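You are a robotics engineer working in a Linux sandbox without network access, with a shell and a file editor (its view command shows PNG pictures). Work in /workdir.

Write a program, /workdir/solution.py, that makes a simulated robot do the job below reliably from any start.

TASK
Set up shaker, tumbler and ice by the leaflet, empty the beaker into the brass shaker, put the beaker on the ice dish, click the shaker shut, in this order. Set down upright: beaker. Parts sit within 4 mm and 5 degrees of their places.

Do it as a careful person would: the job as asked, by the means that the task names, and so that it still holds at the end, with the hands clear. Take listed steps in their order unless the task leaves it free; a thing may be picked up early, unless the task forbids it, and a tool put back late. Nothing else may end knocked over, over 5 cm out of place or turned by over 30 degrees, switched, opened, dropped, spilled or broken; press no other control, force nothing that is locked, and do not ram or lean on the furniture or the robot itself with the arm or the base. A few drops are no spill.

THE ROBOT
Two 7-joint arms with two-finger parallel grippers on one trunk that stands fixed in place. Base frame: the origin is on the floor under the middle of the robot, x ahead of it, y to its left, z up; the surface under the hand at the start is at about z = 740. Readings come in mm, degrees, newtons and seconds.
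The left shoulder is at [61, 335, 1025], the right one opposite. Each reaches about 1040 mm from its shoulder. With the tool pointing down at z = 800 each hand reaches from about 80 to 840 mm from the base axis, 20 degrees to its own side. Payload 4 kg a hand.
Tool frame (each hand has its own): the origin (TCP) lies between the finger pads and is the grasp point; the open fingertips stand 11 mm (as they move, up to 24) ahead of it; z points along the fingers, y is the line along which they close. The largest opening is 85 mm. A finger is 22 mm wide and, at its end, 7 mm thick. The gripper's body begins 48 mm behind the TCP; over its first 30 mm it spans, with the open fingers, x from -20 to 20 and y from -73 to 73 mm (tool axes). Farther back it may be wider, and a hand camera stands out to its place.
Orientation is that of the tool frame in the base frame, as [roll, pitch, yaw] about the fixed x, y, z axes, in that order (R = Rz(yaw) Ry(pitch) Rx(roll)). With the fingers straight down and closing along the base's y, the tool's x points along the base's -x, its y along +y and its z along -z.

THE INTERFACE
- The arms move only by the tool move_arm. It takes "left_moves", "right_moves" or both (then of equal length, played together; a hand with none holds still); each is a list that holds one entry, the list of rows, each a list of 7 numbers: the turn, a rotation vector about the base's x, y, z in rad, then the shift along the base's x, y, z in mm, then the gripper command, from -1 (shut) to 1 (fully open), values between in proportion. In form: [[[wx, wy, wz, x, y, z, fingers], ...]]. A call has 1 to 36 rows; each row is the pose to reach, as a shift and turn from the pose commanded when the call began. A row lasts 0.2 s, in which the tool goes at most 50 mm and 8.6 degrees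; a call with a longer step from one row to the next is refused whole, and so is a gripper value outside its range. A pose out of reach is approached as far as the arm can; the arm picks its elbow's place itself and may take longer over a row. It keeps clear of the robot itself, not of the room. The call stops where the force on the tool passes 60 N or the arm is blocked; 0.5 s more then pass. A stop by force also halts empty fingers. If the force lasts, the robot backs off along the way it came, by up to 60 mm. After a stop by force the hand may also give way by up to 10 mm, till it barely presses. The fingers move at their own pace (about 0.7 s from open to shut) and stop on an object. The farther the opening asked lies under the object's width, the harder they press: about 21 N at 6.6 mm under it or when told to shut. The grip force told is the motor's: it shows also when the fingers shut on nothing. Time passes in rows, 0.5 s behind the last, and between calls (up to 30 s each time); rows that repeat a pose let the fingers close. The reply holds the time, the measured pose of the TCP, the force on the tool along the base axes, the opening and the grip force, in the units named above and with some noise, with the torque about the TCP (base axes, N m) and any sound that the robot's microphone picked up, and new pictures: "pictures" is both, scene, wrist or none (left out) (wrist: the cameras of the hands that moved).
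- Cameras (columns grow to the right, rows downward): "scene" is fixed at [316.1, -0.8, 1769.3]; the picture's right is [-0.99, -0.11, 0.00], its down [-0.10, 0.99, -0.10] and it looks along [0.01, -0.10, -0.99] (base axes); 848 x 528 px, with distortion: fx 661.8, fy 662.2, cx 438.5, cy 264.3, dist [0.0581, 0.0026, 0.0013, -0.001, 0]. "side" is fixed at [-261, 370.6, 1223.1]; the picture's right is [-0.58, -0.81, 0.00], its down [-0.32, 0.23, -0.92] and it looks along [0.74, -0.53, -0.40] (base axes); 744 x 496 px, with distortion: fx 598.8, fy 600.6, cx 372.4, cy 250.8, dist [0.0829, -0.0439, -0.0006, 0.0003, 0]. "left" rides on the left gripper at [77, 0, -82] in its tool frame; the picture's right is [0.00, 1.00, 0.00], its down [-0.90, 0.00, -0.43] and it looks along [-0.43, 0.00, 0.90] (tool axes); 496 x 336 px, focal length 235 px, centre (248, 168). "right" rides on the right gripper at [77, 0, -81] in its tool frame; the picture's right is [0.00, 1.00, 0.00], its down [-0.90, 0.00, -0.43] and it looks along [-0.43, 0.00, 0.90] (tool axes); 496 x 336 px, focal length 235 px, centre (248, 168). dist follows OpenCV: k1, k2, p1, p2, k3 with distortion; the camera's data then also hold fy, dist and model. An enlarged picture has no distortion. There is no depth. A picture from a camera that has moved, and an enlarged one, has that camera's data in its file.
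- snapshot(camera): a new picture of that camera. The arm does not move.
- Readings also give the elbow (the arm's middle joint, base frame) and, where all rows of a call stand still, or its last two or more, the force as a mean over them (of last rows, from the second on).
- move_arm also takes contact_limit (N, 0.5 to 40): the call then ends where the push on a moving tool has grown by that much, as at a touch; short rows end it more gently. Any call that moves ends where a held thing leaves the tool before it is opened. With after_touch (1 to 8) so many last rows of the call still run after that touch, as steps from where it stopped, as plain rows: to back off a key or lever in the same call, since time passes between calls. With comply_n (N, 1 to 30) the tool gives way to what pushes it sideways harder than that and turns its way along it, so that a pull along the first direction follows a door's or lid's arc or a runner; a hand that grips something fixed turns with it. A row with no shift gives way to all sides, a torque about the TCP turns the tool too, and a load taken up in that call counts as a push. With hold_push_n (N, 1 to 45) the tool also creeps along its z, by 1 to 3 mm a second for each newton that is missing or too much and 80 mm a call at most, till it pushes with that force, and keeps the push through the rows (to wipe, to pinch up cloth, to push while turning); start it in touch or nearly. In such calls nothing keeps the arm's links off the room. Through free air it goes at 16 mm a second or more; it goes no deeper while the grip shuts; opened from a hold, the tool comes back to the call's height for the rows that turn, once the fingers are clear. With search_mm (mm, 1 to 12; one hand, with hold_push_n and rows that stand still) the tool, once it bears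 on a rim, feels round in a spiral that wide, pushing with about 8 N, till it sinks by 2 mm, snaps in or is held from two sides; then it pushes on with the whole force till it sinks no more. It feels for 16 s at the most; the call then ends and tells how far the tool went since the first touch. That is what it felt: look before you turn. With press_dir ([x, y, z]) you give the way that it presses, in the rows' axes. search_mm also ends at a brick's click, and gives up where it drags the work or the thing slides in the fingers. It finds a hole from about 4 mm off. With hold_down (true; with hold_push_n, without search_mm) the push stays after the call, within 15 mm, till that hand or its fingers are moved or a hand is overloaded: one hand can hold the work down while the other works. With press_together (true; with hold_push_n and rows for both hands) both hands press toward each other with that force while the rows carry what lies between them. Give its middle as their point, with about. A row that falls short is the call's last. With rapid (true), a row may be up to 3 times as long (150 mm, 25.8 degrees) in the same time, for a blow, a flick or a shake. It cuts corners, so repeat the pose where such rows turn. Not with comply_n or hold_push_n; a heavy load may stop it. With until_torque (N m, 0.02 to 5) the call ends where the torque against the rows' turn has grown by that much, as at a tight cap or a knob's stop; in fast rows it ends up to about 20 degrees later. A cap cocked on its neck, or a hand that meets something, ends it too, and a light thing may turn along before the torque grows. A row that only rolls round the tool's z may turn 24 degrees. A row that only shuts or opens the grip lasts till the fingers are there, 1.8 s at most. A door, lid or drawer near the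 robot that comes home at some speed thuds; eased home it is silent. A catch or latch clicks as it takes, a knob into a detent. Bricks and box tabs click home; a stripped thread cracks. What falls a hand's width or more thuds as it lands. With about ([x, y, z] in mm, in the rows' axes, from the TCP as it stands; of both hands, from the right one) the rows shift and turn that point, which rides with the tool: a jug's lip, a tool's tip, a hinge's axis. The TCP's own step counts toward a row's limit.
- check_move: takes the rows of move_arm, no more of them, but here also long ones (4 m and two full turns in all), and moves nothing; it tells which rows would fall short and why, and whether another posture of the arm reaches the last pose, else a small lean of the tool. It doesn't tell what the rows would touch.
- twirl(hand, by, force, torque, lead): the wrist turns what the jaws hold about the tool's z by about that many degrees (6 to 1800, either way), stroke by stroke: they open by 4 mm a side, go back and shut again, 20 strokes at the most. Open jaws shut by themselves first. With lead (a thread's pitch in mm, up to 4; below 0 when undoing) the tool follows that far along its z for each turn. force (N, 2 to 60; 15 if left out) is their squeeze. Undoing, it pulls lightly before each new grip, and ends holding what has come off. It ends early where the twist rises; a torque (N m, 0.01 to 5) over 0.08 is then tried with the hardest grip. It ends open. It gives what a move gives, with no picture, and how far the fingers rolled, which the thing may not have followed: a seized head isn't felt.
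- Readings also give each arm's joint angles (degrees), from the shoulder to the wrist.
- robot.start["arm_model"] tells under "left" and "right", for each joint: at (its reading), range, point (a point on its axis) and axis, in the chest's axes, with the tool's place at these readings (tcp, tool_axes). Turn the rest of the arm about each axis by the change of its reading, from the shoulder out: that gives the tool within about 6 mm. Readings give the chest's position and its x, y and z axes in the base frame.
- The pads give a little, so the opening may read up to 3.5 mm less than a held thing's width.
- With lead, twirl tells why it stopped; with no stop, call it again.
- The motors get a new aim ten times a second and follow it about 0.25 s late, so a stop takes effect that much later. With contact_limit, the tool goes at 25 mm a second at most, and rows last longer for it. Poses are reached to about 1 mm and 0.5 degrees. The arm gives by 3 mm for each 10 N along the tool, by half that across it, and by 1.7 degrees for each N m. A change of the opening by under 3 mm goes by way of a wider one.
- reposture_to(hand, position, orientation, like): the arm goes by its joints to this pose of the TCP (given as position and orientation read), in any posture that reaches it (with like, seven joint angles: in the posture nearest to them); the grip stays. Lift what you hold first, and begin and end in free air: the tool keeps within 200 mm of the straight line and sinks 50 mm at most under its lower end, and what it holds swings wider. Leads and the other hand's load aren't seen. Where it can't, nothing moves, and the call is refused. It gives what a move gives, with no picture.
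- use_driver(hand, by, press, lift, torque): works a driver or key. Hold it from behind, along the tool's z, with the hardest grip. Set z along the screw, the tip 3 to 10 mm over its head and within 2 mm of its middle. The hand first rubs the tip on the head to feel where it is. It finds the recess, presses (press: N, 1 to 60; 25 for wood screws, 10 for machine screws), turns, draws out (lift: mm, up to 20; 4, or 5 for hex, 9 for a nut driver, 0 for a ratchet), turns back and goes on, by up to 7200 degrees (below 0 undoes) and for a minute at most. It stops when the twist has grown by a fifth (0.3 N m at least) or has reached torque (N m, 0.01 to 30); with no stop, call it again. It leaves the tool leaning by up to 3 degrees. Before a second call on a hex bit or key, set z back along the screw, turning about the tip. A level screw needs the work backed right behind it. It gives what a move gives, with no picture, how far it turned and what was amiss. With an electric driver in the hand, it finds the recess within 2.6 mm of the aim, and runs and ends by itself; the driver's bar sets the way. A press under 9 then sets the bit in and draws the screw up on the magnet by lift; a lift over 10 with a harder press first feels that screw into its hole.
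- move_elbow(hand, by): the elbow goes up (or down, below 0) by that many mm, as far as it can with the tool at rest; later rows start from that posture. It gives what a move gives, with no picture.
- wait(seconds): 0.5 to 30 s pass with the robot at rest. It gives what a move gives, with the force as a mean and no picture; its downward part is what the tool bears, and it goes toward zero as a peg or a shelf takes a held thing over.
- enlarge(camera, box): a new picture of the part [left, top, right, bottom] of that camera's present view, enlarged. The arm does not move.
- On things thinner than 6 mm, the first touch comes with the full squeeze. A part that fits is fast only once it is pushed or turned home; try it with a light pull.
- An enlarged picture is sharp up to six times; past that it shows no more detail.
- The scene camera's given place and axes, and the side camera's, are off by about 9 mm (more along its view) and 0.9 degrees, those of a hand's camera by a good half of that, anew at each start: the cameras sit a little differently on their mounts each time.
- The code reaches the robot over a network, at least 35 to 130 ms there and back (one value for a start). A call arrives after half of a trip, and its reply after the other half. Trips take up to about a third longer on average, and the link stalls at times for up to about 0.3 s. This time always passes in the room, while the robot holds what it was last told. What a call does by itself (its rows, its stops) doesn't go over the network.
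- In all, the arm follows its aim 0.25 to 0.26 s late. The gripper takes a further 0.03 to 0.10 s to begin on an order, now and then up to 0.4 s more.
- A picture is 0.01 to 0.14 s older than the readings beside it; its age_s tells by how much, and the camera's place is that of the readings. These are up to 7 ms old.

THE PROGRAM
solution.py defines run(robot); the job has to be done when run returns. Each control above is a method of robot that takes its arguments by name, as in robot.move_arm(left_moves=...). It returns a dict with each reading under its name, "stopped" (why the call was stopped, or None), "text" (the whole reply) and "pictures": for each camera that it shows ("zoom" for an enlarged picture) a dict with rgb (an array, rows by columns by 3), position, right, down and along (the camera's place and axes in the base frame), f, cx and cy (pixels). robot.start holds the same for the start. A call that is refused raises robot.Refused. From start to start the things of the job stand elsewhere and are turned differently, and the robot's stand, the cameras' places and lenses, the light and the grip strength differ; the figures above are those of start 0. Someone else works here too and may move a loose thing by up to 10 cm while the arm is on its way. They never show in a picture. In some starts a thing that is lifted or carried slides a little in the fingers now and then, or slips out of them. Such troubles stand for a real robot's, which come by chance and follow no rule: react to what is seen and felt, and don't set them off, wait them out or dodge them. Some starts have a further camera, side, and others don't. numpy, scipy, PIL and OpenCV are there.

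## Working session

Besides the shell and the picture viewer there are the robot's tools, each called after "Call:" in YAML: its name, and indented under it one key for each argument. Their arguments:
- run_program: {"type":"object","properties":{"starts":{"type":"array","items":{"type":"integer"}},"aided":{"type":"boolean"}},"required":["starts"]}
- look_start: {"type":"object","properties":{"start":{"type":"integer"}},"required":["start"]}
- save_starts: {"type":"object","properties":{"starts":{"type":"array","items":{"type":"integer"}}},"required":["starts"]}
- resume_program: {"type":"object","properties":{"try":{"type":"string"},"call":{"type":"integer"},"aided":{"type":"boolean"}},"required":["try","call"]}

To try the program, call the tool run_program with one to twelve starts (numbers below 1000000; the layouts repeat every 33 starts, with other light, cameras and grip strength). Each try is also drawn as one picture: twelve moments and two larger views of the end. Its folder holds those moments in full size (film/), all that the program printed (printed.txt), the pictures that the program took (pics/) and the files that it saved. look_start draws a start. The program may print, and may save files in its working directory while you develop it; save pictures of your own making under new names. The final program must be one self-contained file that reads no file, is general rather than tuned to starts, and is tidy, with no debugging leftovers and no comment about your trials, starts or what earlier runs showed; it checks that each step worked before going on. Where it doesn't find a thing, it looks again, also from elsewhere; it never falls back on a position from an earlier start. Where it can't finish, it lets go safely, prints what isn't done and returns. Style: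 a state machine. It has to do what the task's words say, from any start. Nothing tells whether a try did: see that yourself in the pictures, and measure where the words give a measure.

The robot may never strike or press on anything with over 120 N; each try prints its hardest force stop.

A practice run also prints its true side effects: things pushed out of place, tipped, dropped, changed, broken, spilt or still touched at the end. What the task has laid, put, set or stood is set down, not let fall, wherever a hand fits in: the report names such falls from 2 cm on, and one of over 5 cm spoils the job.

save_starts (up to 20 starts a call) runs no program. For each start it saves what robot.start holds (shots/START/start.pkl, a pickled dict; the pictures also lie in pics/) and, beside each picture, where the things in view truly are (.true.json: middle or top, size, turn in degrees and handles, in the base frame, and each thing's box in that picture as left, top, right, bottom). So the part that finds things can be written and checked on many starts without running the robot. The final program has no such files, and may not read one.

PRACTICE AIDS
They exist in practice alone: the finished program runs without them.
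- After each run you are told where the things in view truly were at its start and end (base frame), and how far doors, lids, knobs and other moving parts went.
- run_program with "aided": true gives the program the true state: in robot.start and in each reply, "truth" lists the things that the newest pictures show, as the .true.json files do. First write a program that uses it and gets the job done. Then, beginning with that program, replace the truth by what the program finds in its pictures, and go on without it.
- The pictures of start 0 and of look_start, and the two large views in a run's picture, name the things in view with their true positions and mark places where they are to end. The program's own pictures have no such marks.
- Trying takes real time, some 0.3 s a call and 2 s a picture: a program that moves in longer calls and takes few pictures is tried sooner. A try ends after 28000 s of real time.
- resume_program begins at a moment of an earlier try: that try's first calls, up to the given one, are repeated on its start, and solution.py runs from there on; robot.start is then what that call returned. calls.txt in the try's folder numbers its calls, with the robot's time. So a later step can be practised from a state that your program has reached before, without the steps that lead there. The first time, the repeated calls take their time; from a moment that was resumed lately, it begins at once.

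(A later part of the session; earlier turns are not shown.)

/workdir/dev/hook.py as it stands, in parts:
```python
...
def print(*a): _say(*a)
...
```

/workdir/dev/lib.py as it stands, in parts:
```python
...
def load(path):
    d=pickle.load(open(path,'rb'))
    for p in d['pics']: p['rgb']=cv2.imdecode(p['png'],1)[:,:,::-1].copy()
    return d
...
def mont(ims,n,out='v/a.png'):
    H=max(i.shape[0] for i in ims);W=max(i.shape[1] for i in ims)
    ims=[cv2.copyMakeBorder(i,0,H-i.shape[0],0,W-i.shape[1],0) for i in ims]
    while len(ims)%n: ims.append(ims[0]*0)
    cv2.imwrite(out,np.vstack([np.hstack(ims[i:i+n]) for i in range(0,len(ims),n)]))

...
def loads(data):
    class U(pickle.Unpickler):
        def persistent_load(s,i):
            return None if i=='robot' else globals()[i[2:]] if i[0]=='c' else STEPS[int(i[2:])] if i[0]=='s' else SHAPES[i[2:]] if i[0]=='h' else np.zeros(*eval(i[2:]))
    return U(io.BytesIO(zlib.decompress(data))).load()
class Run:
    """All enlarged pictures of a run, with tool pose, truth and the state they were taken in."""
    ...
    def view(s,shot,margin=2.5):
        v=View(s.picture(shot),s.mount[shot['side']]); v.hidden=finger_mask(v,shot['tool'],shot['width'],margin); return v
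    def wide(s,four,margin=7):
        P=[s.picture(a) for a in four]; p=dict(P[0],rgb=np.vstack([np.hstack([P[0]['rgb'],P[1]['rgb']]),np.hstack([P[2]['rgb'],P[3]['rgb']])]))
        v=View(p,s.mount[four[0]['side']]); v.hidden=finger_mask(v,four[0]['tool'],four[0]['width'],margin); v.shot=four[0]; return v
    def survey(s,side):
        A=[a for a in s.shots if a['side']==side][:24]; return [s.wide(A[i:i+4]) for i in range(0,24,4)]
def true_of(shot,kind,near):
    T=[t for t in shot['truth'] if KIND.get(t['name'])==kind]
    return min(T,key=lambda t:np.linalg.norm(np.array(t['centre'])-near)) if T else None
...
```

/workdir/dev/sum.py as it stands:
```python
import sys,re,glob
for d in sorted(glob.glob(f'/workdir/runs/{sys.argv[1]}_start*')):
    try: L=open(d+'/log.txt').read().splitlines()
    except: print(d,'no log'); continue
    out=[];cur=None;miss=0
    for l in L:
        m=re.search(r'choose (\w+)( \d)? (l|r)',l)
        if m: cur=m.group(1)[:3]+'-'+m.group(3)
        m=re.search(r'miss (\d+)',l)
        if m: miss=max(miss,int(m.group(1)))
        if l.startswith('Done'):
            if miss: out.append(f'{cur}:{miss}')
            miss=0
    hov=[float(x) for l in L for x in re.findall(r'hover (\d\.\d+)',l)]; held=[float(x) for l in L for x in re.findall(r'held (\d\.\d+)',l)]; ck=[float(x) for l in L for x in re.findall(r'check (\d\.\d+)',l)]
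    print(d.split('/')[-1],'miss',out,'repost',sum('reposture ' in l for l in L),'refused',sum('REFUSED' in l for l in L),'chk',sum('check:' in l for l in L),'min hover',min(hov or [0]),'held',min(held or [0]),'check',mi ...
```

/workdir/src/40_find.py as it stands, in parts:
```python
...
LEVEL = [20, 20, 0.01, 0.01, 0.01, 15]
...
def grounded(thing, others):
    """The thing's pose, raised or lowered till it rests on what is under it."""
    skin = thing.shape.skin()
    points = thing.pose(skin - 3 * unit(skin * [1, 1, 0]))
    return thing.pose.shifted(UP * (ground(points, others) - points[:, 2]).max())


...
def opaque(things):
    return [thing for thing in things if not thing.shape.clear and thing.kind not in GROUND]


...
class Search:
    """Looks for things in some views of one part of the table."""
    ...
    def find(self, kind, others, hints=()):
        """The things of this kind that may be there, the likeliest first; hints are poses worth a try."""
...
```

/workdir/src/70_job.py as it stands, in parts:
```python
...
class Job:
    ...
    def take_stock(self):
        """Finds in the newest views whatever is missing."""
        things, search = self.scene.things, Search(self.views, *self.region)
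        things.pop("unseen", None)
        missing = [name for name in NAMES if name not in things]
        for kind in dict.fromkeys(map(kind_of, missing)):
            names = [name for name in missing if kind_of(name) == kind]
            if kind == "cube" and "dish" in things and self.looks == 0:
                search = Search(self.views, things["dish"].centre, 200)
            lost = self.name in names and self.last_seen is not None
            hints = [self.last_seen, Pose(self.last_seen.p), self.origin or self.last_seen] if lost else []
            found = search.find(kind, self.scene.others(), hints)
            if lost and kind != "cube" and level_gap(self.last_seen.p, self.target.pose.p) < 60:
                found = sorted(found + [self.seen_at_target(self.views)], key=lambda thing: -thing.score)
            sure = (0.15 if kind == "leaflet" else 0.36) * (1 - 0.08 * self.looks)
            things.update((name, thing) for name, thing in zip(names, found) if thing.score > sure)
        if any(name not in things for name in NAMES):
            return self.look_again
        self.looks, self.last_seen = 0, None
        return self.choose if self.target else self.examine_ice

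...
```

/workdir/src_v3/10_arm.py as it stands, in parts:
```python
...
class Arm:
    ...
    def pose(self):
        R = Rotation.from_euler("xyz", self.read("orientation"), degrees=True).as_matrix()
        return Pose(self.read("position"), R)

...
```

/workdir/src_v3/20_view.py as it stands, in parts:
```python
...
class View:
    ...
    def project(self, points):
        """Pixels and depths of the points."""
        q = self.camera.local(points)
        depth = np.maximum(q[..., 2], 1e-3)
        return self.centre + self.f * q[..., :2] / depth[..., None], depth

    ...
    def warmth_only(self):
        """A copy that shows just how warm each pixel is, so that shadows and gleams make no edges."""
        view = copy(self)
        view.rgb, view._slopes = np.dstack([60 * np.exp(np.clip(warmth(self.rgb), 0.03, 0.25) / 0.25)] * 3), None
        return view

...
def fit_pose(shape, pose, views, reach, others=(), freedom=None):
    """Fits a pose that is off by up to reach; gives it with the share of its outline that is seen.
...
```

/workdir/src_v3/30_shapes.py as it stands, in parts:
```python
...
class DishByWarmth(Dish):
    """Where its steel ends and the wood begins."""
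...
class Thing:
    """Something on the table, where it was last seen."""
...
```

Call:
run_program:
  starts: [188,221,156,158,159,160,163]
  aided: true

```text
start 188: the program ran to its end; ended at 617 s after 450 calls; force stops 0; side effects: none; picture: runs/033_start188/film.png
truly, at the start (base frame, mm): brass shaker middle [516.0, 60.0, 809.0], turned -90.0 degrees; low tumbler middle [572.0, -201.0, 786.0], turned 94.0 degrees; big ice cube middle [430.0, 167.0, 768.0], turned -161.0 degrees; big ice cube middle [435.0, 114.0, 768.0], turned -161.0 degrees; big ice cube middle [405.0, 46.0, 768.0], turned -1.0 degrees; beaker middle [518.0, 238.0, 796.0], turned -76.0 degrees; ice dish middle [349.0, 91.0, 752.0], turned 84.0 degrees; strainer insert middle [570.0, -364.0, 763.0], turned 115.0 degrees; domed shaker lid middle [435.0, -468.0, 776.0], turned -17.0 degrees; shaker cap middle [348.0, -171.0, 758.0], turned 81.0 degrees; slate stand middle [468.0, -120.0, 760.0], turned -90.0 degrees
truly, at the end (base frame, mm): brass shaker middle [469.0, -71.0, 817.0], turned -91.0 degrees; low tumbler middle [468.0, -174.0, 794.0], turned 49.0 degrees; big ice cube middle [469.0, -174.0, 784.0], turned 130.0 degrees; big ice cube middle [470.0, -72.0, 817.0], turned 152.0 degrees; big ice cube middle [468.0, -70.0, 780.0], turned 0.0 degrees; beaker middle [382.0, 89.0, 810.0], turned -99.0 degrees; ice dish middle [381.0, 89.0, 754.0], turned 84.0 degrees; strainer insert middle [469.0, -71.0, 882.0], turned 127.0 degrees; domed shaker lid middle [469.0, -71.0, 896.0], turned -19.0 degrees; shaker cap middle [469.0, -71.0, 919.0], turned 16.0 degrees
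Trouble: the cap is not where it was
The job is done. real 655 mem 355

start 221: the program ran to its end; ended at 1377 s after 1221 calls; force stops 0; side effects: none; picture: runs/033_start221/film.png
truly, at the start (base frame, mm): brass shaker middle [516.0, 60.0, 809.0], turned -90.0 degrees; low tumbler middle [572.0, -201.0, 786.0], turned 95.0 degrees; big ice cube middle [430.0, 167.0, 768.0], turned -161.0 degrees; big ice cube middle [435.0, 115.0, 768.0], turned -161.0 degrees; big ice cube middle [405.0, 46.0, 768.0], turned -1.0 degrees; beaker middle [518.0, 238.0, 796.0], turned -76.0 degrees; ice dish middle [349.0, 91.0, 752.0], turned 84.0 degrees; strainer insert middle [570.0, -364.0, 763.0], turned 115.0 degrees; domed shaker lid middle [435.0, -467.0, 776.0], turned -17.0 degrees; shaker cap middle [348.0, -171.0, 758.0], turned 81.0 degrees; slate stand middle [468.0, -120.0, 760.0], turned -90.0 degrees; shaker board middle [468.0, -120.0, 745.0], turned -90.0 degrees
truly, at the end (base frame, mm): brass shaker middle [468.0, -74.0, 817.0], turned -90.0 degrees; low tumbler middle [469.0, -175.0, 794.0], turned 46.0 degrees; big ice cube middle [469.0, -176.0, 784.0], turned 115.0 degrees; big ice cube middle [468.0, -74.0, 817.0], turned 82.0 degrees; big ice cube middle [468.0, -73.0, 780.0], turned 0.0 degrees; beaker middle [527.0, 243.0, 796.0], turned -137.0 degrees; ice dish middle [348.0, 91.0, 752.0], turned 85.0 degrees; strainer insert middle [570.0, -364.0, 763.0], turned 115.0 degrees; domed shaker lid middle [435.0, -468.0, 776.0], turned -17.0 degrees; shaker cap middle [347.0, -171.0, 758.0], turned 81.0 degrees
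e
Trouble: the beaker catches on something above its place
Trouble: the beaker catches on something above its place
Trouble: the beaker catches on something above its place
Trouble: the beaker catches on something above its place
Not done: the beaker emptied into the shaker and stood on the dish; th real 1520 mem 355

start 156: the program ran to its end; ended at 559 s after 368 calls; force stops 0; side effects: none; picture: runs/033_start156/film.png
truly, at the start (base frame, mm): brass shaker middle [602.0, 100.0, 804.0], turned -66.0 degrees; low tumbler middle [593.0, -250.0, 782.0], turned 168.0 degrees; big ice cube middle [469.0, 298.0, 758.0], turned 11.0 degrees; big ice cube middle [336.0, 192.0, 772.0], turned 12.0 degrees; big ice cube middle [412.0, 134.0, 772.0], turned 39.0 degrees; beaker middle [616.0, 198.0, 796.0], turned -86.0 degrees; ice dish middle [375.0, 166.0, 754.0], turned -46.0 degrees; strainer insert middle [602.0, -365.0, 759.0], turned 163.0 degrees; domed shaker lid middle [399.0, -297.0, 779.0], turned 78.0 degrees; shaker cap middle [350.0, -77.0, 758.0], turned 121.0 degrees; slate stand middle [468.0, -70.0, 760.0], turned -90.0 degrees; shaker board middle [468.0, -70.0, 745.0], turned -90.0 degrees
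truly, at the end (base frame, mm): brass shaker middle [468.0, -23.0, 817.0], turned -48.0 degrees; low tumbler middle [468.0, -123.0, 794.0], turned 167.0 degrees; big ice cube middle [468.0, -23.0, 780.0], turned -1.0 degrees; big ice cube middle [469.0, -22.0, 817.0], turned -1.0 degrees; big ice cube middle [469.0, -123.0, 784.0], turned -4.0 degrees; beaker middle [374.0, 164.0, 810.0], turned -88.0 degrees; ice dish middle [375.0, 166.0, 754.0], turned -46.0 degrees; strainer insert middle [468.0, -23.0, 882.0], turned 168.0 degrees; domed shaker lid middle [468.0, -23.0, 896.0], turned 78.0 degrees; shaker cap middle [468.0, -23.0, 919.0], turned 143.0 degrees
Trouble: the fingers do not hold the cap as they should
The job is done. real 585 mem 355

start 158: the program ran to its end; ended at 536 s after 367 calls; force stops 0; side effects: none; picture: runs/033_start158/film.png
truly, at the start (base frame, mm): brass shaker middle [518.0, 187.0, 799.0], turned 82.0 degrees; low tumbler middle [493.0, -10.0, 782.0], turned -94.0 degrees; big ice cube middle [304.0, 320.0, 776.0], turned -3.0 degrees; big ice cube middle [304.0, 258.0, 776.0], turned 5.0 degrees; big ice cube middle [344.0, 222.0, 772.0], turned 10.0 degrees; beaker middle [459.0, 327.0, 806.0], turned 151.0 degrees; ice dish middle [332.0, 271.0, 754.0], turned -89.0 degrees; strainer insert middle [412.0, -309.0, 761.0], turned -112.0 degrees; domed shaker lid middle [230.0, -120.0, 775.0], turned -178.0 degrees; shaker cap middle [504.0, -134.0, 752.0], turned 12.0 degrees; slate stand middle [368.0, 30.0, 760.0], turned -90.0 degrees; shaker board middle [368.0, 30.0, 745.0], turned -90.0 degrees; leaflet middle [721.0, 40.0, 873.0], turned -81.0 degrees
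truly, at the end (base frame, mm): brass shaker middle [368.0, 76.0, 817.0], turned 82.0 degrees; low tumbler middle [369.0, -23.0, 794.0], turned -109.0 degrees; big ice cube middle [368.0, 76.0, 780.0], turned 0.0 degrees; big ice cube middle [370.0, -25.0, 784.0], turned 0.0 degrees; big ice cube middle [367.0, 76.0, 817.0], turned 0.0 degrees; beaker middle [332.0, 271.0, 810.0], turned 153.0 degrees; ice dish middle [332.0, 271.0, 754.0], turned -89.0 degrees; strainer insert middle [368.0, 76.0, 882.0], turned -105.0 degrees; domed shaker lid middle [368.0, 76.0, 896.0], turned 170.0 degrees; shaker cap middle [368.0, 76.0, 919.0], turned 12.0 degrees
Trouble: the strainer slipped out of the fingers
The job is done. real 571 mem 355

start 159: the program ran to its end; ended at 1324 s after 1118 calls; force stops 0; side effects: none; picture: runs/033_start159/film.png
truly, at the start (base frame, mm): brass shaker middle [593.0, 106.0, 809.0], turned -20.0 degrees; low tumbler middle [641.0, -156.0, 782.0], turned -12.0 degrees; big ice cube middle [455.0, 220.0, 772.0], turned -3.0 degrees; big ice cube middle [455.0, 158.0, 772.0], turned 4.0 degrees; big ice cube middle [455.0, 96.0, 772.0], turned -1.0 degrees; beaker middle [651.0, 241.0, 796.0], turned 28.0 degrees; ice dish middle [455.0, 158.0, 754.0], turned -90.0 degrees; strainer insert middle [577.0, -445.0, 753.0], turned 155.0 degrees; domed shaker lid middle [648.0, -20.0, 776.0], turned 90.0 degrees; shaker cap middle [568.0, -291.0, 762.0], turned -81.0 degrees; slate stand middle [518.0, -70.0, 760.0], turned -90.0 degrees; shaker board middle [518.0, -70.0, 745.0], turned -90.0 degrees
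truly, at the end (base frame, mm): brass shaker middle [518.0, -23.0, 817.0], turned -35.0 degrees; low tumbler middle [519.0, -125.0, 794.0], turned 25.0 degrees; big ice cube middle [517.0, -23.0, 817.0], turned 0.0 degrees; big ice cube middle [520.0, -126.0, 784.0], turned 0.0 degrees; big ice cube middle [518.0, -23.0, 780.0], turned 0.0 degrees; beaker middle [456.0, 158.0, 810.0], turned 13.0 degrees; ice dish middle [455.0, 158.0, 754.0], turned -90.0 degrees; strainer insert middle [518.0, -23.0, 882.0], turned 153.0 degrees; domed shaker lid middle [518.0, -23.0, 896.0], turned 98.0 degrees; shaker cap middle [562.0, -229.0, 762.0], turned 107.0 degrees
e
Trouble: the cap catches on something above its place
Trouble: the cap catches on something above its place
Trouble: the cap catches on something above its place
Trouble: the cap catches on something above its place
Trouble: the cap catches on something above its place
Not done: the cap clicked on real 1503 mem 354

start 160: the program ran to its end; ended at 615 s after 411 calls; force stops 0; side effects: none; picture: runs/033_start160/film.png
truly, at the start (base frame, mm): brass shaker middle [535.0, 116.0, 809.0], turned -94.0 degrees; low tumbler middle [594.0, -235.0, 782.0], turned -5.0 degrees; big ice cube middle [405.0, 220.0, 772.0], turned -3.0 degrees; big ice cube middle [419.0, 162.0, 772.0], turned 8.0 degrees; big ice cube middle [404.0, 97.0, 776.0], turned -2.0 degrees; beaker middle [609.0, 223.0, 796.0], turned 67.0 degrees; ice dish middle [423.0, 169.0, 754.0], turned 97.0 degrees; strainer insert middle [564.0, -378.0, 763.0], turned -6.0 degrees; domed shaker lid middle [330.0, -143.0, 775.0], turned 123.0 degrees; shaker cap middle [404.0, -408.0, 759.0], turned -172.0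 degrees; slate stand middle [468.0, -70.0, 760.0], turned -90.0 degrees; shaker board middle [468.0, -70.0, 745.0], turned -90.0 degrees
truly, at the end (base frame, mm): brass shaker middle [467.0, -22.0, 817.0], turned -95.0 degrees; low tumbler middle [467.0, -123.0, 794.0], turned -33.0 degrees; big ice cube middle [467.0, -123.0, 784.0], turned 0.0 degrees; big ice cube middle [468.0, -22.0, 817.0], turned 0.0 degrees; big ice cube middle [467.0, -24.0, 780.0], turned 0.0 degrees; beaker middle [424.0, 168.0, 810.0], turned 50.0 degrees; ice dish middle [423.0, 169.0, 754.0], turned 97.0 degrees; strainer insert middle [467.0, -22.0, 882.0], turned -7.0 degrees; domed shaker lid middle [467.0, -22.0, 896.0], turned 123.0 degrees; shaker cap middle [467.0, -22.0, 919.0], turned -113.0 degrees
Trouble: the beaker is not at its place
The job is done. real 638 mem 355

start 163: the program ran to its end; ended at 542 s after 349 calls; force stops 0; side effects: none; picture: runs/033_start163/film.png
truly, at the start (base frame, mm): brass shaker middle [410.0, 186.0, 809.0], turned -177.0 degrees; low tumbler middle [446.0, -191.0, 786.0], turned -36.0 degrees; big ice cube middle [305.0, 270.0, 772.0], turned -3.0 degrees; big ice cube middle [305.0, 208.0, 772.0], turned 4.0 degrees; big ice cube middle [305.0, 146.0, 772.0], turned -1.0 degrees; beaker middle [415.0, 360.0, 796.0], turned -12.0 degrees; ice dish middle [305.0, 208.0, 754.0], turned -90.0 degrees; strainer insert middle [346.0, -387.0, 754.0], turned 91.0 degrees; domed shaker lid middle [233.0, -56.0, 775.0], turned 156.0 degrees; shaker cap middle [459.0, -304.0, 762.0], turned 89.0 degrees; slate stand middle [368.0, -20.0, 760.0], turned -90.0 degrees; shaker board middle [368.0, -20.0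, 745.0], turned -90.0 degrees; leaflet middle [718.0, 11.0, 873.0], turned -94.0 degrees
truly, at the end (base frame, mm): brass shaker middle [369.0, 28.0, 817.0], turned -178.0 degrees; low tumbler middle [367.0, -73.0, 794.0], turned -36.0 degrees; big ice cube middle [366.0, -72.0, 784.0], turned 0.0 degrees; big ice cube middle [368.0, 28.0, 817.0], turned 0.0 degrees; big ice cube middle [369.0, 28.0, 780.0], turned 0.0 degrees; beaker middle [305.0, 206.0, 810.0], turned -42.0 degrees; ice dish middle [305.0, 208.0, 754.0], turned -90.0 degrees; strainer insert middle [369.0, 28.0, 882.0], turned 90.0 degrees; domed shaker lid middle [369.0, 28.0, 896.0], turned 157.0 degrees; shaker cap middle [369.0, 28.0, 919.0], turned 88.0 degrees
The job is done. real 569 mem 354
```

```bash
cd /workdir; python3 dev/sum.py 033; grep -n "stock\|calib" runs/033_start221/log.txt | head -4 | cut -c1-420; grep -n "" runs/033_start221/log.txt | sed -n '/third cube in the tumbler/,$p' | head -48 | cut -c1-200
```

```text
033_start156 miss [] repost 9 refused 0 chk 3 min hover 0.56 held 0.56 check 0.51 stock 2
033_start158 miss [] repost 8 refused 0 chk 1 min hover 0.53 held 0.55 check 0.59 stock 2
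033_start159 miss ['sha-l:1'] repost 7 refused 0 chk 2 min hover 0.47 held 0.54 check 0.57 stock 9
033_start160 miss ['sha-r:2'] repost 11 refused 0 chk 2 min hover 0.36 held 0.5 check 0.53 stock 2
033_start163 miss [] repost 7 refused 0 chk 1 min hover 0.47 held 0.56 check 0.57 stock 1
033_start188 miss [] repost 9 refused 0 chk 2 min hover 0.0 held 0.58 check 0.56 stock 3
033_start221 miss ['tum-r:2'] repost 7 refused 0 chk 2 min hover 0.53 held 0.6 check 0.56 stock 12
5:calib right [-3.8 -3.7  1.6] [ 0.6 -0.1 -0.1] [ 468.7 -120.3  750. ] 90.09
6:calib left [ 0.3  4.1 -1.5] [ 0.  -0.1 -0.3] [ 468.7 -119.1  750. ] 90.07
7:[74s #82] stock stand 1.00 [ 469. -119.  760.] t0 | leaflet 0.68 [741. -44. 806.] t0 | dish 0.66 [350.  91. 751.] t11 | shaker 0.55 [517.  61. 809.] t0 | beaker 0.67 [518. 239. 796.] t0 | lid 0.54 [ 436. -469.  776.] t11 | strainer 0.60 [ 571. -364.  763.] t0 | tumbler 0.64 [ 573. -201.  785.] t0 | cap 0.60 [ 348. -171.  756.] t15 | cube 1 0.58 [405.  47. 767.] t1 | cube 2 0.49 [437. 116. 768.] t0 | cube 3 0.46 [43
58:[310s #243] stock stand 1.00 [ 468. -120.  760.] t0 | leaflet 0.68 [741. -44. 806.] t0 | beaker 0.67 [518. 239. 796.] t0 | lid 0.54 [ 436. -469.  776.] t11 | strainer 0.60 [ 571. -364.  763.] t0 | cap 0.60 [ 348. -171.  756.] t15 | dish 0.71 [350.  89. 747.] t10
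56:Done: the third cube in the tumbler
57:Trouble: there is no room to handle the dish
58:[310s #243] stock stand 1.00 [ 468. -120.  760.] t0 | leaflet 0.68 [741. -44. 806.] t0 | beaker 0.67 [518. 239. 796.] t0 | lid 0.54 [ 436. -469.  776.] t11 | strainer 0.60 [ 571. -364.  763.] t0 | 
59:Trouble: there is no room to handle the dish
60:   reposture left
61:[330s #263] stock stand 1.00 [ 468. -120.  760.] t0 | leaflet 0.68 [741. -44. 806.] t0 | beaker 0.67 [518. 239. 796.] t0 | lid 0.54 [ 436. -469.  776.] t11 | strainer 0.60 [ 571. -364.  763.] t0 | 
62:Trouble: there is no room to handle the dish
63:[345s #281] stock stand 1.00 [ 468. -120.  760.] t0 | leaflet 0.68 [741. -44. 806.] t0 | beaker 0.67 [518. 239. 796.] t0 | lid 0.54 [ 436. -469.  776.] t11 | strainer 0.60 [ 571. -364.  763.] t0 | 
64:Trouble: there is no room to handle the dish
65:   reposture left
66:[366s #301] stock stand 1.00 [ 468. -120.  760.] t0 | leaflet 0.68 [741. -44. 806.] t0 | beaker 0.67 [518. 239. 796.] t0 | lid 0.54 [ 436. -469.  776.] t11 | strainer 0.60 [ 571. -364.  763.] t0 | 
67:     dish 0.43 err[-0.7 -0.9 -6.6] t9/9 rel [2.4 2.2]
68:[378s #307]  check 0.62 off [ 0.5  2.8 -0. ] err[ 1.7  1.3 -6.6] t9/9 free 0.70 err[ 1.9  1.  -4.2] t12/9
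69:Done: the ice dish lying level
70:  pour 45 [[ -0. 225.  14.]]
71:[378s #307] choose beaker left grip [ 0.  0. 62.] head 255 lean 65
72:  #310 hover 0.72 moved [-0.2  1.2 -0. ] err[ 0.3  1.9 -0.4] t0/0
73:  #312 hover 0.71 moved [-0.   1.2  0. ] err[ 0.4  1.9 -0.4] t0/0
74:  #317 held 0.66 w54.7 prior err[ 0.5  2.  -0.4] t0/0 fit err[0.4 2.2 0.1] t0/0
75:  pour 46 [[  0. 225.  14.]]
76:  #321 held 0.75 w54.7 prior err[0.5 1.7 0.3] t0/0 fit err[ 0.5  1.  -0.5] t0/0
77:  #327 held 0.76 w54.7 prior err[ 0.7  1.6 -1.8] t0/0 fit err[ 0.2  2.  -1. ] t0/0
78:  #328 held 0.77 w54.7 prior err[ 0.2  2.  -0. ] t0/0 fit err[ 0.1  1.9 -0.3] t0/0
79:  #331 held 0.78 w54.7 prior err[ 0.6  1.9 -0.2] t9/10 fit err[ 0.4  2.4 -0.5] t9/10
80:     base dish 0.45 [ 2.1  2.3 -0. ] err[ 1.4  1.4 -6.6] t9/9
81:  #337 held 0.75 w54.7 prior err[-0.1  2.5 -0.2] t9/9 fit err[-0.1  2.4  0. ] t9/9
82:  #337 down [ 0.5 -0.3 19.2] head 234 miss 1 [-0.4  0.3 -0.7]
83:  #342 held 0.73 w54.7 prior err[ 0.2  2.1 -0.9] t10/10 fit err[ 0.6  2.2 -0.5] t10/10
84:  #342 down [ 1.1 -0.5 19.7] head 234 miss 2 [ 0.6  0.4 -1.8]
85:  #347 held 0.76 w54.7 prior err[ 0.8  2.2 -0.3] t10/10 fit err[ 0.5  1.8 -0.7] t10/10
86:  #347 down [ 0.   1.2 19.5] head 235 miss 3 [ 0.  -0.5 -2.5]
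87:  #352 held 0.76 w54.7 prior err[ 0.7  2.5 -0.2] t10/10 fit err[ 0.5  2.6 -0.1] t10/10
88:  #352 down [-3.  -3.  18.1] head 234 miss 4 [ 0.6  0.9 -0.8]
89:  #357 held 0.74 w54.7 prior err[ 0.2  1.9 -0.9] t9/9 fit err[ 0.8  2.  -0.7] t9/9
90:  #357 down [ 2.4  3.4 19.5] head 235 miss 5 [ 1.2  0.2 -1.3]
91:  #362 held 0.76 w54.7 prior err[ 0.7  2.  -0.2] t9/9 fit err[ 0.4  2.  -0.2] t9/9
92:  #362 down [-0.1 -0.7 19. ] head 235 miss 6 [-0.9 -0.2 -1.2]
93:  #367 held 0.76 w54.7 prior err[ 0.5  1.8 -0.3] t10/10 fit err[ 0.5  1.6 -0.5] t10/10
94:  #367 down [-1.   0.9 18.6] head 234 miss 7 [-0.2  0.  -1.3]
95:  #372 held 0.76 w54.7 prior err[ 0.5  1.7 -0.4] t10/10 fit err[ 0.8  2.  -0.4] t10/10
96:  #372 down [ 1.2  0.3 19.8] head 235 miss 8 [ 0.4  0.5 -1.4]
97:  #377 held 0.75 w54.7 prior err[ 1.   1.9 -0.1] t9/10 fit err[ 0.8  1.5 -0.1] t9/10
98:  #377 down [-2.7 -0.1 19.1] head 235 miss 9 [-0.4 -0.5 -1.8]
99:  #382 held 0.76 w54.7 prior err[ 0.6  1.9 -0.4] t9/10 fit err[ 0.5  2.1 -0.6] t9/10
100:  #382 down [ 1.  -2.6 19.6] head 235 miss 10 [ 0.   0.5 -1.8]
101:  #387 held 0.75 w54.7 prior err[ 0.4  2.7 -0.2] t9/10 fit err[ 0.1  2.5 -0.3] t9/10
102:  #387 down [-1.3  2.8 18.9] head 235 miss 11 [ 0.6  0.  -1.6]
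103:  #392 held 0.74 w54.7 prior err[0.2 2.  0. ] t9/10 fit err[ 0.6  2.1 -0.1] t9/10
```

```bash
cd /workdir && grep -n "" runs/033_start159/log.txt | sed -n '/stood on the dish/,$p' | head -70 | cut -c1-190; grep -n calib runs/033_start159/log.txt
```

```text
74:Done: the beaker emptied into the shaker and stood on the dish
75:[390s #268] choose strainer right grip [ 0.  0. 35.] head -0 lean 0
76:  #271 hover 0.77 moved [-0.5 -0.1  0. ] err[ 0.1 -1.3  0.5] t0/0
77:Trouble: the fingers do not hold the strainer as they should
78:[410s #293] stock stand 1.00 [519. -71. 760.] t0 | leaflet 0.61 [ 773. -146.  806.] t0 | lid 0.60 [648. -21. 774.] t8 | cap 0.57 [ 568. -292.  762.] t0 | strainer 0.77 [ 524. -483.  754.]
79:[410s #293] choose strainer right grip [ 0.  0. 35.] head 0 lean 0
80:  #296 hover 0.77 moved [-0.7  0.1 -0. ] err[ 0.  -1.1  0.5] t0/0
81:  #301 held 0.67 w15.8 prior err[ 0.5 -0.4  0.5] t0/0 fit err[ 0.5 -1.3  0.5] t0/0
82:  #304 held 0.67 w15.8 prior err[-0.  -0.6 -0.5] t0/0 fit err[-0.2 -0.6 -0.4] t0/0
83:     base shaker 0.53 [-1.5  0.2  0. ] err[-0.5 -1.  -0.5] t0/0
84:  #308 down [ 0.6 -0.8  3.2] head 0 miss 0 [0.  0.3 0.1]
85:[443s #316]  check 0.62 off [ 1.3 -0.6  0. ] err[ 0.8 -0.6 -2.2] t0/3 free 0.73 err[ 0.4 -0.8  0. ] t3/3
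86:Done: the strainer in the shaker
87:[443s #316] choose lid right grip [-4.2 -1.1 63.3] head 15 lean 10
88:  #319 hover 0.53 moved [-0.5 -0.2  0. ] err[-0.1 -1.  -1.8] t8/9
89:  #324 held 0.55 w40.0 prior err[-0.5  0.7 -1.7] t8/9 fit err[ 0.6 -0.4  1. ] t10/9
90:  #327 held 0.54 w40.0 prior err[ 0.6 -1.   1.1] t1/1 fit err[ 0.7 -0.9  1.2] t0/1
91:     base shaker 0.00 [0. 0. 0.] err[-0.5 -1.  -0.5] t0/0
92:  #331 down [-0.2 -0.4  4.4] head 15 miss 0 [ 1.3 -0.3  0.7]
93:   #332 stopped in row 16 (right hand): TOUCH's line, as far along as  ['heard: snap'] [515.  -23.7 931.1] [ 2.3 -0.2  1. ] 40.0
94:[478s #341]  check 0.59 off [ 0.3 -0.3  0. ] err[ 0.8 -1.2 -0.2] t0/0 free 0.63 err[ 0.7 -1.5  1.2] t0/0
95:Done: the lid clicked on
96:[478s #341] choose cap right grip [ 0.  0. 32.] head 15 lean 0
97:  #344 hover 0.77 moved [-0.1  0.1  0. ] err[ 0.4 -0.7 -0.2] t0/0
98:  #349 held 0.77 w46.5 prior err[-0.2  0.7 -0.5] t0/0 fit err[ 1.  -0.5 -0.8] t0/0
99:   #351 stopped in row 9 (right hand): the held thing left the tool; the commanded pose is now the [] [ 561.5 -252.1 1001.4] [-0.6  1.   1.3] 0.0
100:Trouble: the cap slipped out of the fingers
101:[502s #369] stock stand 1.00 [519. -71. 760.] t0 | leaflet 0.61 [ 773. -146.  806.] t0 | cap 0.56 [ 556. -194.  762.] t18
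102:[502s #369] choose cap right grip [ 0.  0. 32.] head 89 lean 18
103:  #372 hover 0.47 moved [ 1.4  0.6 -0. ] err[ 1.1  2.6 -0.1] t18/180
104:  #377 held 0.64 w46.9 prior err[0.3 3.6 0.2] t18/180 fit err[ 0.2 -0.6  4.1] t6/180
105:  #380 held 0.74 w46.9 prior err[ 0.5 -0.5  4.1] t0/174 fit err[0.5 0.1 4.6] t6/174
106:     base lid 0.60 [0.2 0.1 0. ] err[ 1.  -1.1 -0.2] t0/0
107:  #385 held 0.72 w46.9 prior err[ 0.6 -0.4  5.4] t0/179 fit err[0.9 0.1 5.5] t0/179
108:  #385 down [ 0.8 -0.9 35.8] head 75 miss 1 [-0.2  0.7 -0.2]
109:  #389 held 0.70 w46.9 prior err[ 0.6 -0.1  5.1] t0/179 fit err[ 0.6 -0.1  5.1] t0/179
110:  #389 down [-1.5  2.  36.5] head 75 miss 2 [-0.8 -0.2  0.7]
111:  #393 held 0.72 w46.9 prior err[ 1.4 -0.1  5.1] t0/179 fit err[ 1.1 -0.   5. ] t0/179
112:  #393 down [-0.9 -1.9 37.3] head 75 miss 3 [-0.1  0.8  0. ]
113:  #398 held 0.74 w46.9 prior err[ 0.4 -0.   5. ] t0/179 fit err[ 0.4 -0.1  5.1] t0/179
114:  #398 down [ 1.4  3.  35.4] head 75 miss 4 [-0.6  0.1 -0.7]
115:  #402 held 0.73 w46.9 prior err[ 0.1 -0.1  5. ] t0/179 fit err[ 0.1 -0.1  5.2] t0/179
116:  #402 down [ 0.  -3.  36.6] head 75 miss 5 [ 0.8  0.6 -0.7]
117:  #406 held 0.69 w46.9 prior err[ 0.5 -0.2  5.3] t0/179 fit err[0.6 0.  5.3] t1/179
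118:  #406 down [-0.5  1.1 35.7] head 75 miss 6 [0.6 0.1 0. ]
119:  #410 held 0.73 w46.9 prior err[0.7 0.7 4.4] t0/179 fit err[0.8 0.2 4.3] t1/179
120:  #410 down [ 1.8 -1.5 35.6] head 75 miss 7 [ 0.3 -0.4 -0.5]
121:  #414 held 0.72 w46.9 prior err[ 0.8 -0.9  4.9] t1/179 fit err[ 0.4 -0.8  4.8] t1/179
122:  #414 down [-2.7 -0.8 36.1] head 75 miss 8 [ 0.7 -1.1 -0.3]
123:  #418 held 0.74 w46.9 prior err[0.9 0.  5.2] t0/179 fit err[0.9 0.1 5.2] t0/179
124:  #418 down [ 2.9 -0.7 35.6] head 75 miss 9 [-0.1 -0.1 -0.5]
125:  #422 held 0.68 w46.9 prior err[ 0.3 -0.5  4.8] t0/179 fit err[ 0.8 -0.5  4.8] t0/179
126:  #422 down [-1.1  1.7 35.1] head 75 miss 10 [0.9 0.4 0.3]
127:  #426 held 0.74 w46.9 prior err[0.8 0.  4.3] t0/180 fit err[0.4 0.2 4.4] t0/180
128:  #426 down [ 1.4 -1.7 35.8] head 74 miss 11 [ 0.  0. -1.]
129:  #430 held 0.72 w46.9 prior err[ 1.  -0.2  4.3] t0/179 fit err[ 1.  -0.4  4.4] t1/179
130:  #430 down [-3.1 -1.4 34.7] head 75 miss 12 [-0.3  0.5 -0.9]
131:  #434 held 0.74 w46.9 prior err[ 0.2 -0.7  4.7] t0/179 fit err[ 0.2 -0.6  4.7] t0/179
132:  #434 down [ 4.1  0.6 36.1] head 75 miss 13 [-0.5 -0.6 -0.1]
133:  #438 held 0.73 w46.9 prior err[0.9 0.2 4.9] t0/179 fit err[ 0.6 -0.   4.5] t0/179
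134:  #438 down [ 1.6  4.1 34.9] head 75 miss 14 [ 0.   0.6 -0.4]
135:  #440 down [-1.1 -4.1 23.3] head 74 miss 15 [ 0.3 -0.1  0.4]
136:Trouble: the cap catches on something above its place
137:  #442 held 0.74 w46.9 prior err[ 0.5 -0.5  4.5] t0/179 fit err[0.8 0.  4.8] t0/179
138:  #445 held 0.70 w46.9 prior err[1.  0.6 5. ] t0/179 fit err[0.7 0.1 5.1] t1/179
139:  #448 down [-0.3 -0.3  4.9] head 77 miss 0 [ 0.2 -0.7  1.1]
140:[607s #468] stock stand 1.00 [519. -71. 760.] t0 | leaflet 0.61 [ 773. -146.  806.] t0 | cap 0.60 [ 557. -227.  762.] t0
141:[607s #468] choose cap right grip [ 0.  0. 32.] head -45 lean 0
142:  #471 hover 0.58 moved [-0.   0.2  0. ] err[ 0.2 -0.5 -0.2] t0/180
143:  #476 held 0.63 w45.8 prior err[ 0.2 -0.   0.6] t0/180 fit err[-0.7  0.3  0. ] t1/180
5:calib right [-2.2  1.4  9.1] [ 0.2 -0.1  0.1] [518.5 -71.  750. ] 90.02
6:calib left [-0.1  2.5 -5.8] [ 0.6 -0.1 -0.1] [519. -70. 750.] 89.98
```

```bash
cd /workdir && python3 - <<'E'
import glob,re,pickle,numpy as np
n=0
for d in sorted(glob.glob('runs/0*/log.pkl')):
    try: L=pickle.load(open(d,'rb'))['log']
    except Exception as e: continue
    n+=1
    for i,(nm,k,r) in enumerate(L):
        if isinstance(r,dict) and r.get('stopped') and 'left the tool' in r['stopped']:
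            side='left' if 'left_moves' in k else 'right'
            # last closing
            j=i-1
            while j>0 and not (L[j][0]=='move_arm' and len(L[j][1].get(side+'_moves',[[]])[0])==1): j-=1
            g=L[j][2]
            heard=[l for l in r['text'].splitlines() if 'heard' in l]
            print(d[5:-8],i+1,side,'w',g[side+'_grip_width'],'dt %.1f'%(r['clock']-g['clock']),'d',(np.array(r[side+'_position'])-g[side+'_position']).round(),r['stopped'][:18],heard)
print(n)
E
```

```text
016_start29 474 left w 46.0 dt 2.2 d [ 0. -1. 25.] stopped in row 1 ( []
016_start5 125 right w 65.0 dt 3.2 d [-157.  147.   24.] stopped in row 11  []
018_start41 560 right w 45.6 dt 1.4 d [ 0.  0. -0.] stopped in row 1 ( []
027_start69 298 right w 0.2 dt 0.8 d [ 0.  0. -0.] stopped in row 1 ( []
027_start71 349 right w 39.5 dt 1.4 d [-1. -0. -1.] stopped in row 1 ( []
027_start95 280 right w 15.6 dt 3.9 d [-20. 226. 143.] stopped in row 12  ['heard: thud']
028_start129 337 right w 62.4 dt 21.3 d [ 2. -1. 30.] stopped in row 4 ( []
032_start149 413 right w 39.8 dt 2.6 d [ 1. -0. 24.] stopped in row 1 ( []
032_start149 414 right w 0.0 dt 0.7 d [0. 0. 0.] stopped in row 1 ( []
032_start155 222 left w 0.0 dt 1.1 d [-5.  3.  2.] stopped in row 3 ( []
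033_start158 272 right w 15.3 dt 2.6 d [ -2.  13. 144.] stopped in row 7 ( []
033_start159 351 right w 46.5 dt 2.9 d [ -5.  37. 193.] stopped in row 9 ( []
75
```

```bash
cd /workdir && cat > dev/u5.py <<'E'
from lib import *
r=Run('033_start159')
ims=[]
for s in r.shots:
    if s['call'] in (344,349,372,377,380,471):
        ims.append(cv2.resize(r.view(s).rgb[:,:,::-1],(496,336)))
A=[s for s in r.shots if 352<s['call']<=369]
for i in range(0,12,4):
    v=r.wide(A[i:i+4]); t=true_of(A[i],'cap',np.zeros(3))
    u,z=v.project(np.array([556,-195,762.])); h=v.f*50/z; sc=336/(2*h)
    ims.append(cv2.warpAffine(v.rgb[:,:,::-1],np.array([[sc,0,248-sc*u[0]],[0,sc,168-sc*u[1]]]),(496,336),flags=cv2.INTER_CUBIC))
mont(ims,3)
E
python3 dev/u5.py
```

```text
(no output)
```

View /workdir/v/a.png

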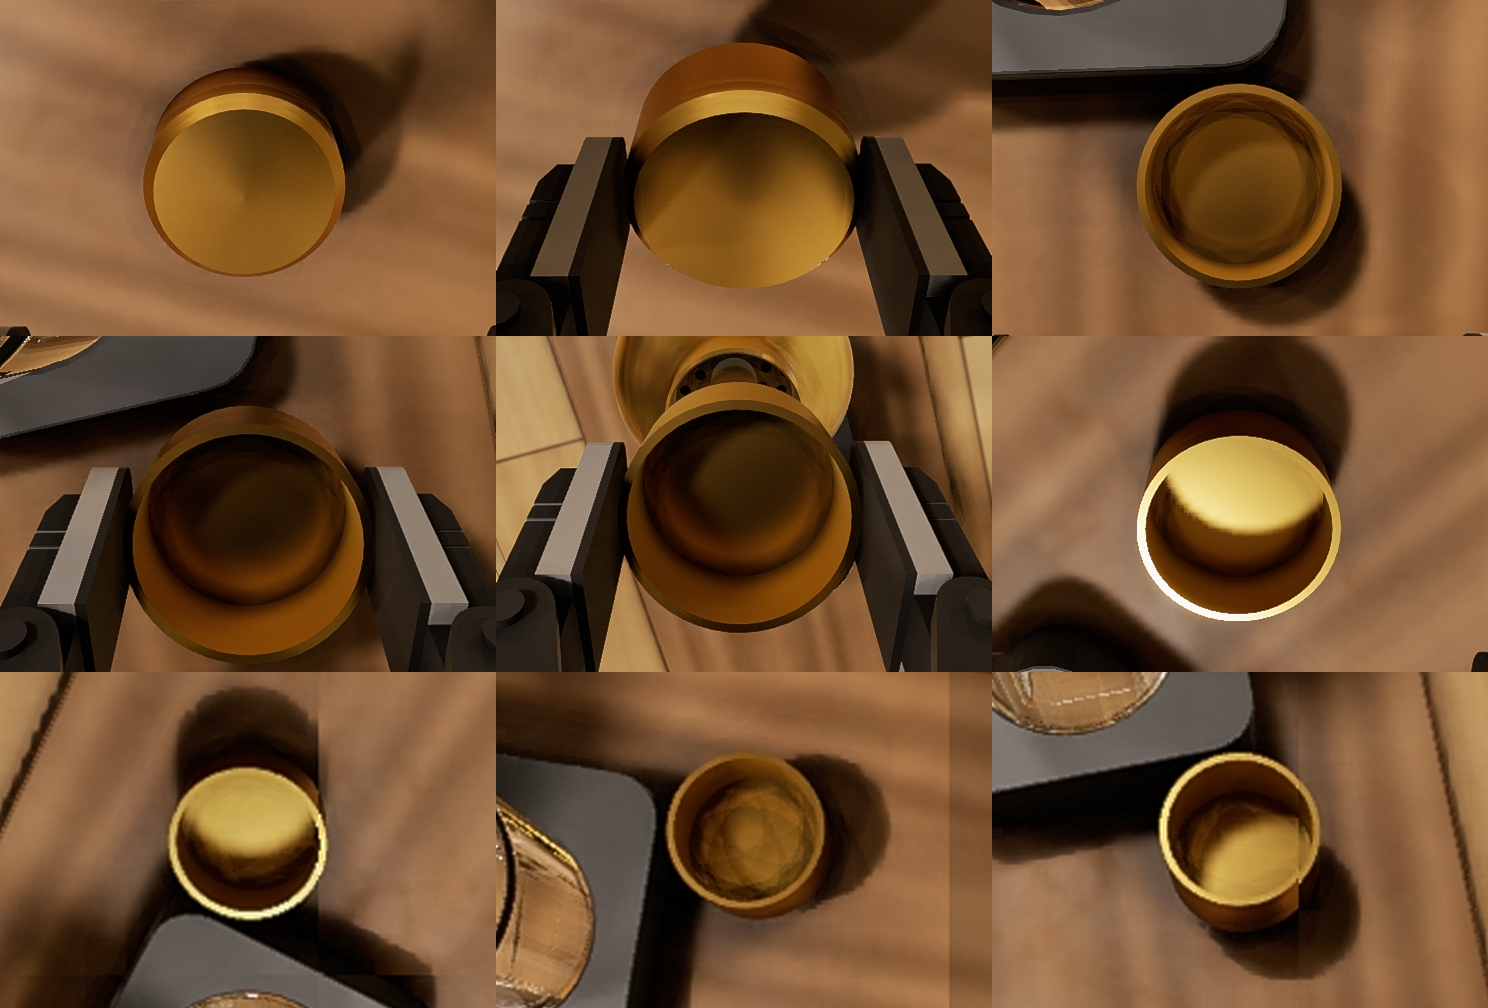

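```bash
cd /workdir && grep -A22 "choose dish" runs/033_start188/log.txt | cut -c1-170 | head -16; grep -B14 -A3 "Trouble: the beaker is not" runs/033_start160/log.txt | cut -c1-170; cat > dev/u6.py <<'E'
from lib import *
for name in ('032_start155','033_start188','033_start221'):
    r=Run(name); j=loads(r.ck[0][3]); others=[j.scene[n] for n in ('stand','board','leaflet')]
    sets=[(r.survey('right')+r.survey('left'),j.scene['stand'].pose.p+[50,0,0],np.array([290,480]))]
    if name.endswith('221'):
        A=[s for s in r.shots if s['state']=='look_again' and s['call']<302]
        sets+=[([r.wide(A[k+i:k+i+4]) for i in (0,4,8)],np.array([349,91,765.]),190) for k in range(0,len(A),12)]
    for V,m,h in sets:
        t=Search(V,m,h).find('dish',others)[0]; C=np.array([348.5,91,752.])
        g=Thing('dish',*fit_pose(t.shape,grounded(t,others),V,3,opaque(others),LEVEL))
        W=[v.warmth_only() for v in V]
        w=Thing('dish',*fit_pose(DishByWarmth(190,78,9),t.pose,W,5,opaque(others),[20,20,6,5,5,10]))
        gw=Thing('dish',*fit_pose(DishByWarmth(190,78,9),grounded(w,others),W,3,opaque(others),LEVEL))
        print(name,*[f'{a.centre-C} t{a.pose.tilt:.1f} {a.score:.2f} |' for a in (t,g,w,gw)])
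E
python3 dev/u6.py
```

```text
[292s #224] choose dish left grip [ 0.   0.  16.5] head 264 lean 9
  #227 hover 0.65 moved [-2.7 -0.4 -0. ] err[-0.3  0.4  1.2] t9/9
  #229 hover 0.75 moved [-3.6 -1.  -0. ] err[-1.3 -0.2  1.1] t9/9
  #236 held 0.73 w77.9 prior err[ 0.2 -0.7  1.1] t10/8 fit err[ 0.1 -2.5 -0.7] t10/8
  #239 held 0.76 w77.9 prior err[-0.1 -2.3 -1.3] t0/1 fit err[ 0.9  3.3 -1.7] t0/1
  #242 down [ 0.8  0.1 -0.4] head 264 miss 0 [ 0.3 -1.1  0.1]
   reposture left
     dish 0.63 err[1.1 1.4 0.5] t0/0 rel [ 0.8 -1.1]
[334s #252]  check 0.68 off [ 1.8 -2.3  0. ] err[1.9 0.4 0.5] t0/0 free 0.69 err[ 0.9 -1.1  1.6] t4/0
Done: the ice dish lying level
  pour 44 [[ -0. 225.  14.]]
[334s #252] choose beaker left grip [ 0.  0. 62.] head 255 lean 65
  #255 hover 0.63 moved [ 0.1 -1.2  0. ] err[ 0.7  0.6 -2.2] t0/0
  #257 hover 0.62 moved [ 0.3 -2.1  0. ] err[ 0.9 -0.3 -2.2] t0/0
  #262 held 0.58 w54.5 prior err[-0.1  0.5 -2.9] t0/1 fit err[ 0.7  1.7 -1.1] t1/1
  pour 41 [[  0. 225.  14.]]
  pour 49 [[-15. 240.  14.]]
[344s #245] choose beaker left grip [ 0.  0. 62.] head 255 lean 65
  #248 hover 0.69 moved [ 0.5  1.2 -0. ] err[-0.6  1.  -0.4] t0/0
  #250 hover 0.69 moved [ 0.7  1.3 -0. ] err[-0.4  1.2 -0.4] t0/0
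  #255 held 0.73 w54.9 prior err[ 0.5  1.6 -0.1] t0/0 fit err[-0.3  0.9 -1. ] t0/0
  pour 49 [[  0. 225.  14.]]
  #259 held 0.67 w54.9 prior err[-0.4  0.5 -1.6] t0/0 fit err[-0.5  0.7 -1. ] t0/0
  #265 held 0.71 w54.9 prior err[-0.9  0.6 -0.6] t0/0 fit err[-1.   0.6 -1.2] t0/0
  #266 held 0.70 w54.9 prior err[-1.   0.6 -0.2] t0/0 fit err[-1.1  0.5 -0.4] t0/0
  #269 held 0.75 w54.9 prior err[-0.1  0.8 -1. ] t0/0 fit err[-0.5  0.9 -0.5] t0/0
     base dish 0.43 [ 1.2  0.  -0. ] err[0.3 0.9 0.5] t0/0
  #273 down [-0.2 -0.3 -0.3] head 247 miss 0 [0.3 0.2 0.9]
   reposture left
   reposture left
Trouble: the beaker is not at its place
     dish 0.39 err[-1.2  0.6  0.5] t0/0 rel [0.9 0.4]
[425s #285]  check 0.61 off [ 0.6  0.1 -0. ] err[-0.4  0.9 -0.3] t0/0 free 0.61 err[-0.   0.1 -1.8] t0/0
[438s #303] stock stand 1.00 [468. -69. 760.] t0 | leaflet 0.44 [ 738. -209.  806.] t0 | lid 0.63 [ 330. -142.  774.] t8 | strainer 0.55 [ 565. -378.  763.] t0 | cap 0.66
032_start155 [ 1.52 -1.28  1.69] t7.2 0.59 | [ 0.45 -0.89 -1.06] t7.2 0.50 | [0.65 0.07 0.88] t8.8 0.54 | [-0.03  0.47 -0.89] t8.8 0.48 |
033_start188 [1.89 0.71 1.18] t9.5 0.71 | [1.69 0.94 0.61] t9.5 0.69 | [0.91 1.69 1.18] t9.0 0.63 | [0.48 2.04 0.06] t9.0 0.59 |
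033_start221 [ 2.06  0.42 -1.02] t11.5 0.66 | [ 2.7  -0.08  1.15] t11.5 0.60 | [ 0.59  0.93 -0.19] t8.8 0.58 | [ 0.54  0.99 -0.33] t8.8 0.58 |
033_start221 [ 2.2   1.19 -5.2 ] t10.3 0.62 | [1.13 0.21 2.99] t10.3 0.60 | [1.25 0.87 0.54] t10.0 0.73 | [1.24 0.84 0.31] t10.0 0.73 |
033_start221 [ 1.07 -1.55 -6.83] t4.7 0.66 | [1.78 0.88 0.57] t4.7 0.53 | [1.38 0.78 0.05] t9.9 0.71 | [ 1.37  0.75 -0.04] t9.9 0.71 |
033_start221 [ 2.04 -2.13 -5.22] t9.8 0.77 | [ 0.82  0.83 -0.72] t9.8 0.68 | [1.31 0.74 0.33] t10.1 0.73 | [1.3  0.71 0.16] t10.1 0.73 |
033_start221 [ 1.79  0.87 -4.09] t8.2 0.67 | [ 1.98 -0.5   3.32] t8.2 0.51 | [1.34 0.81 0.56] t10.2 0.75 | [1.35 0.83 0.74] t10.2 0.74 |
```

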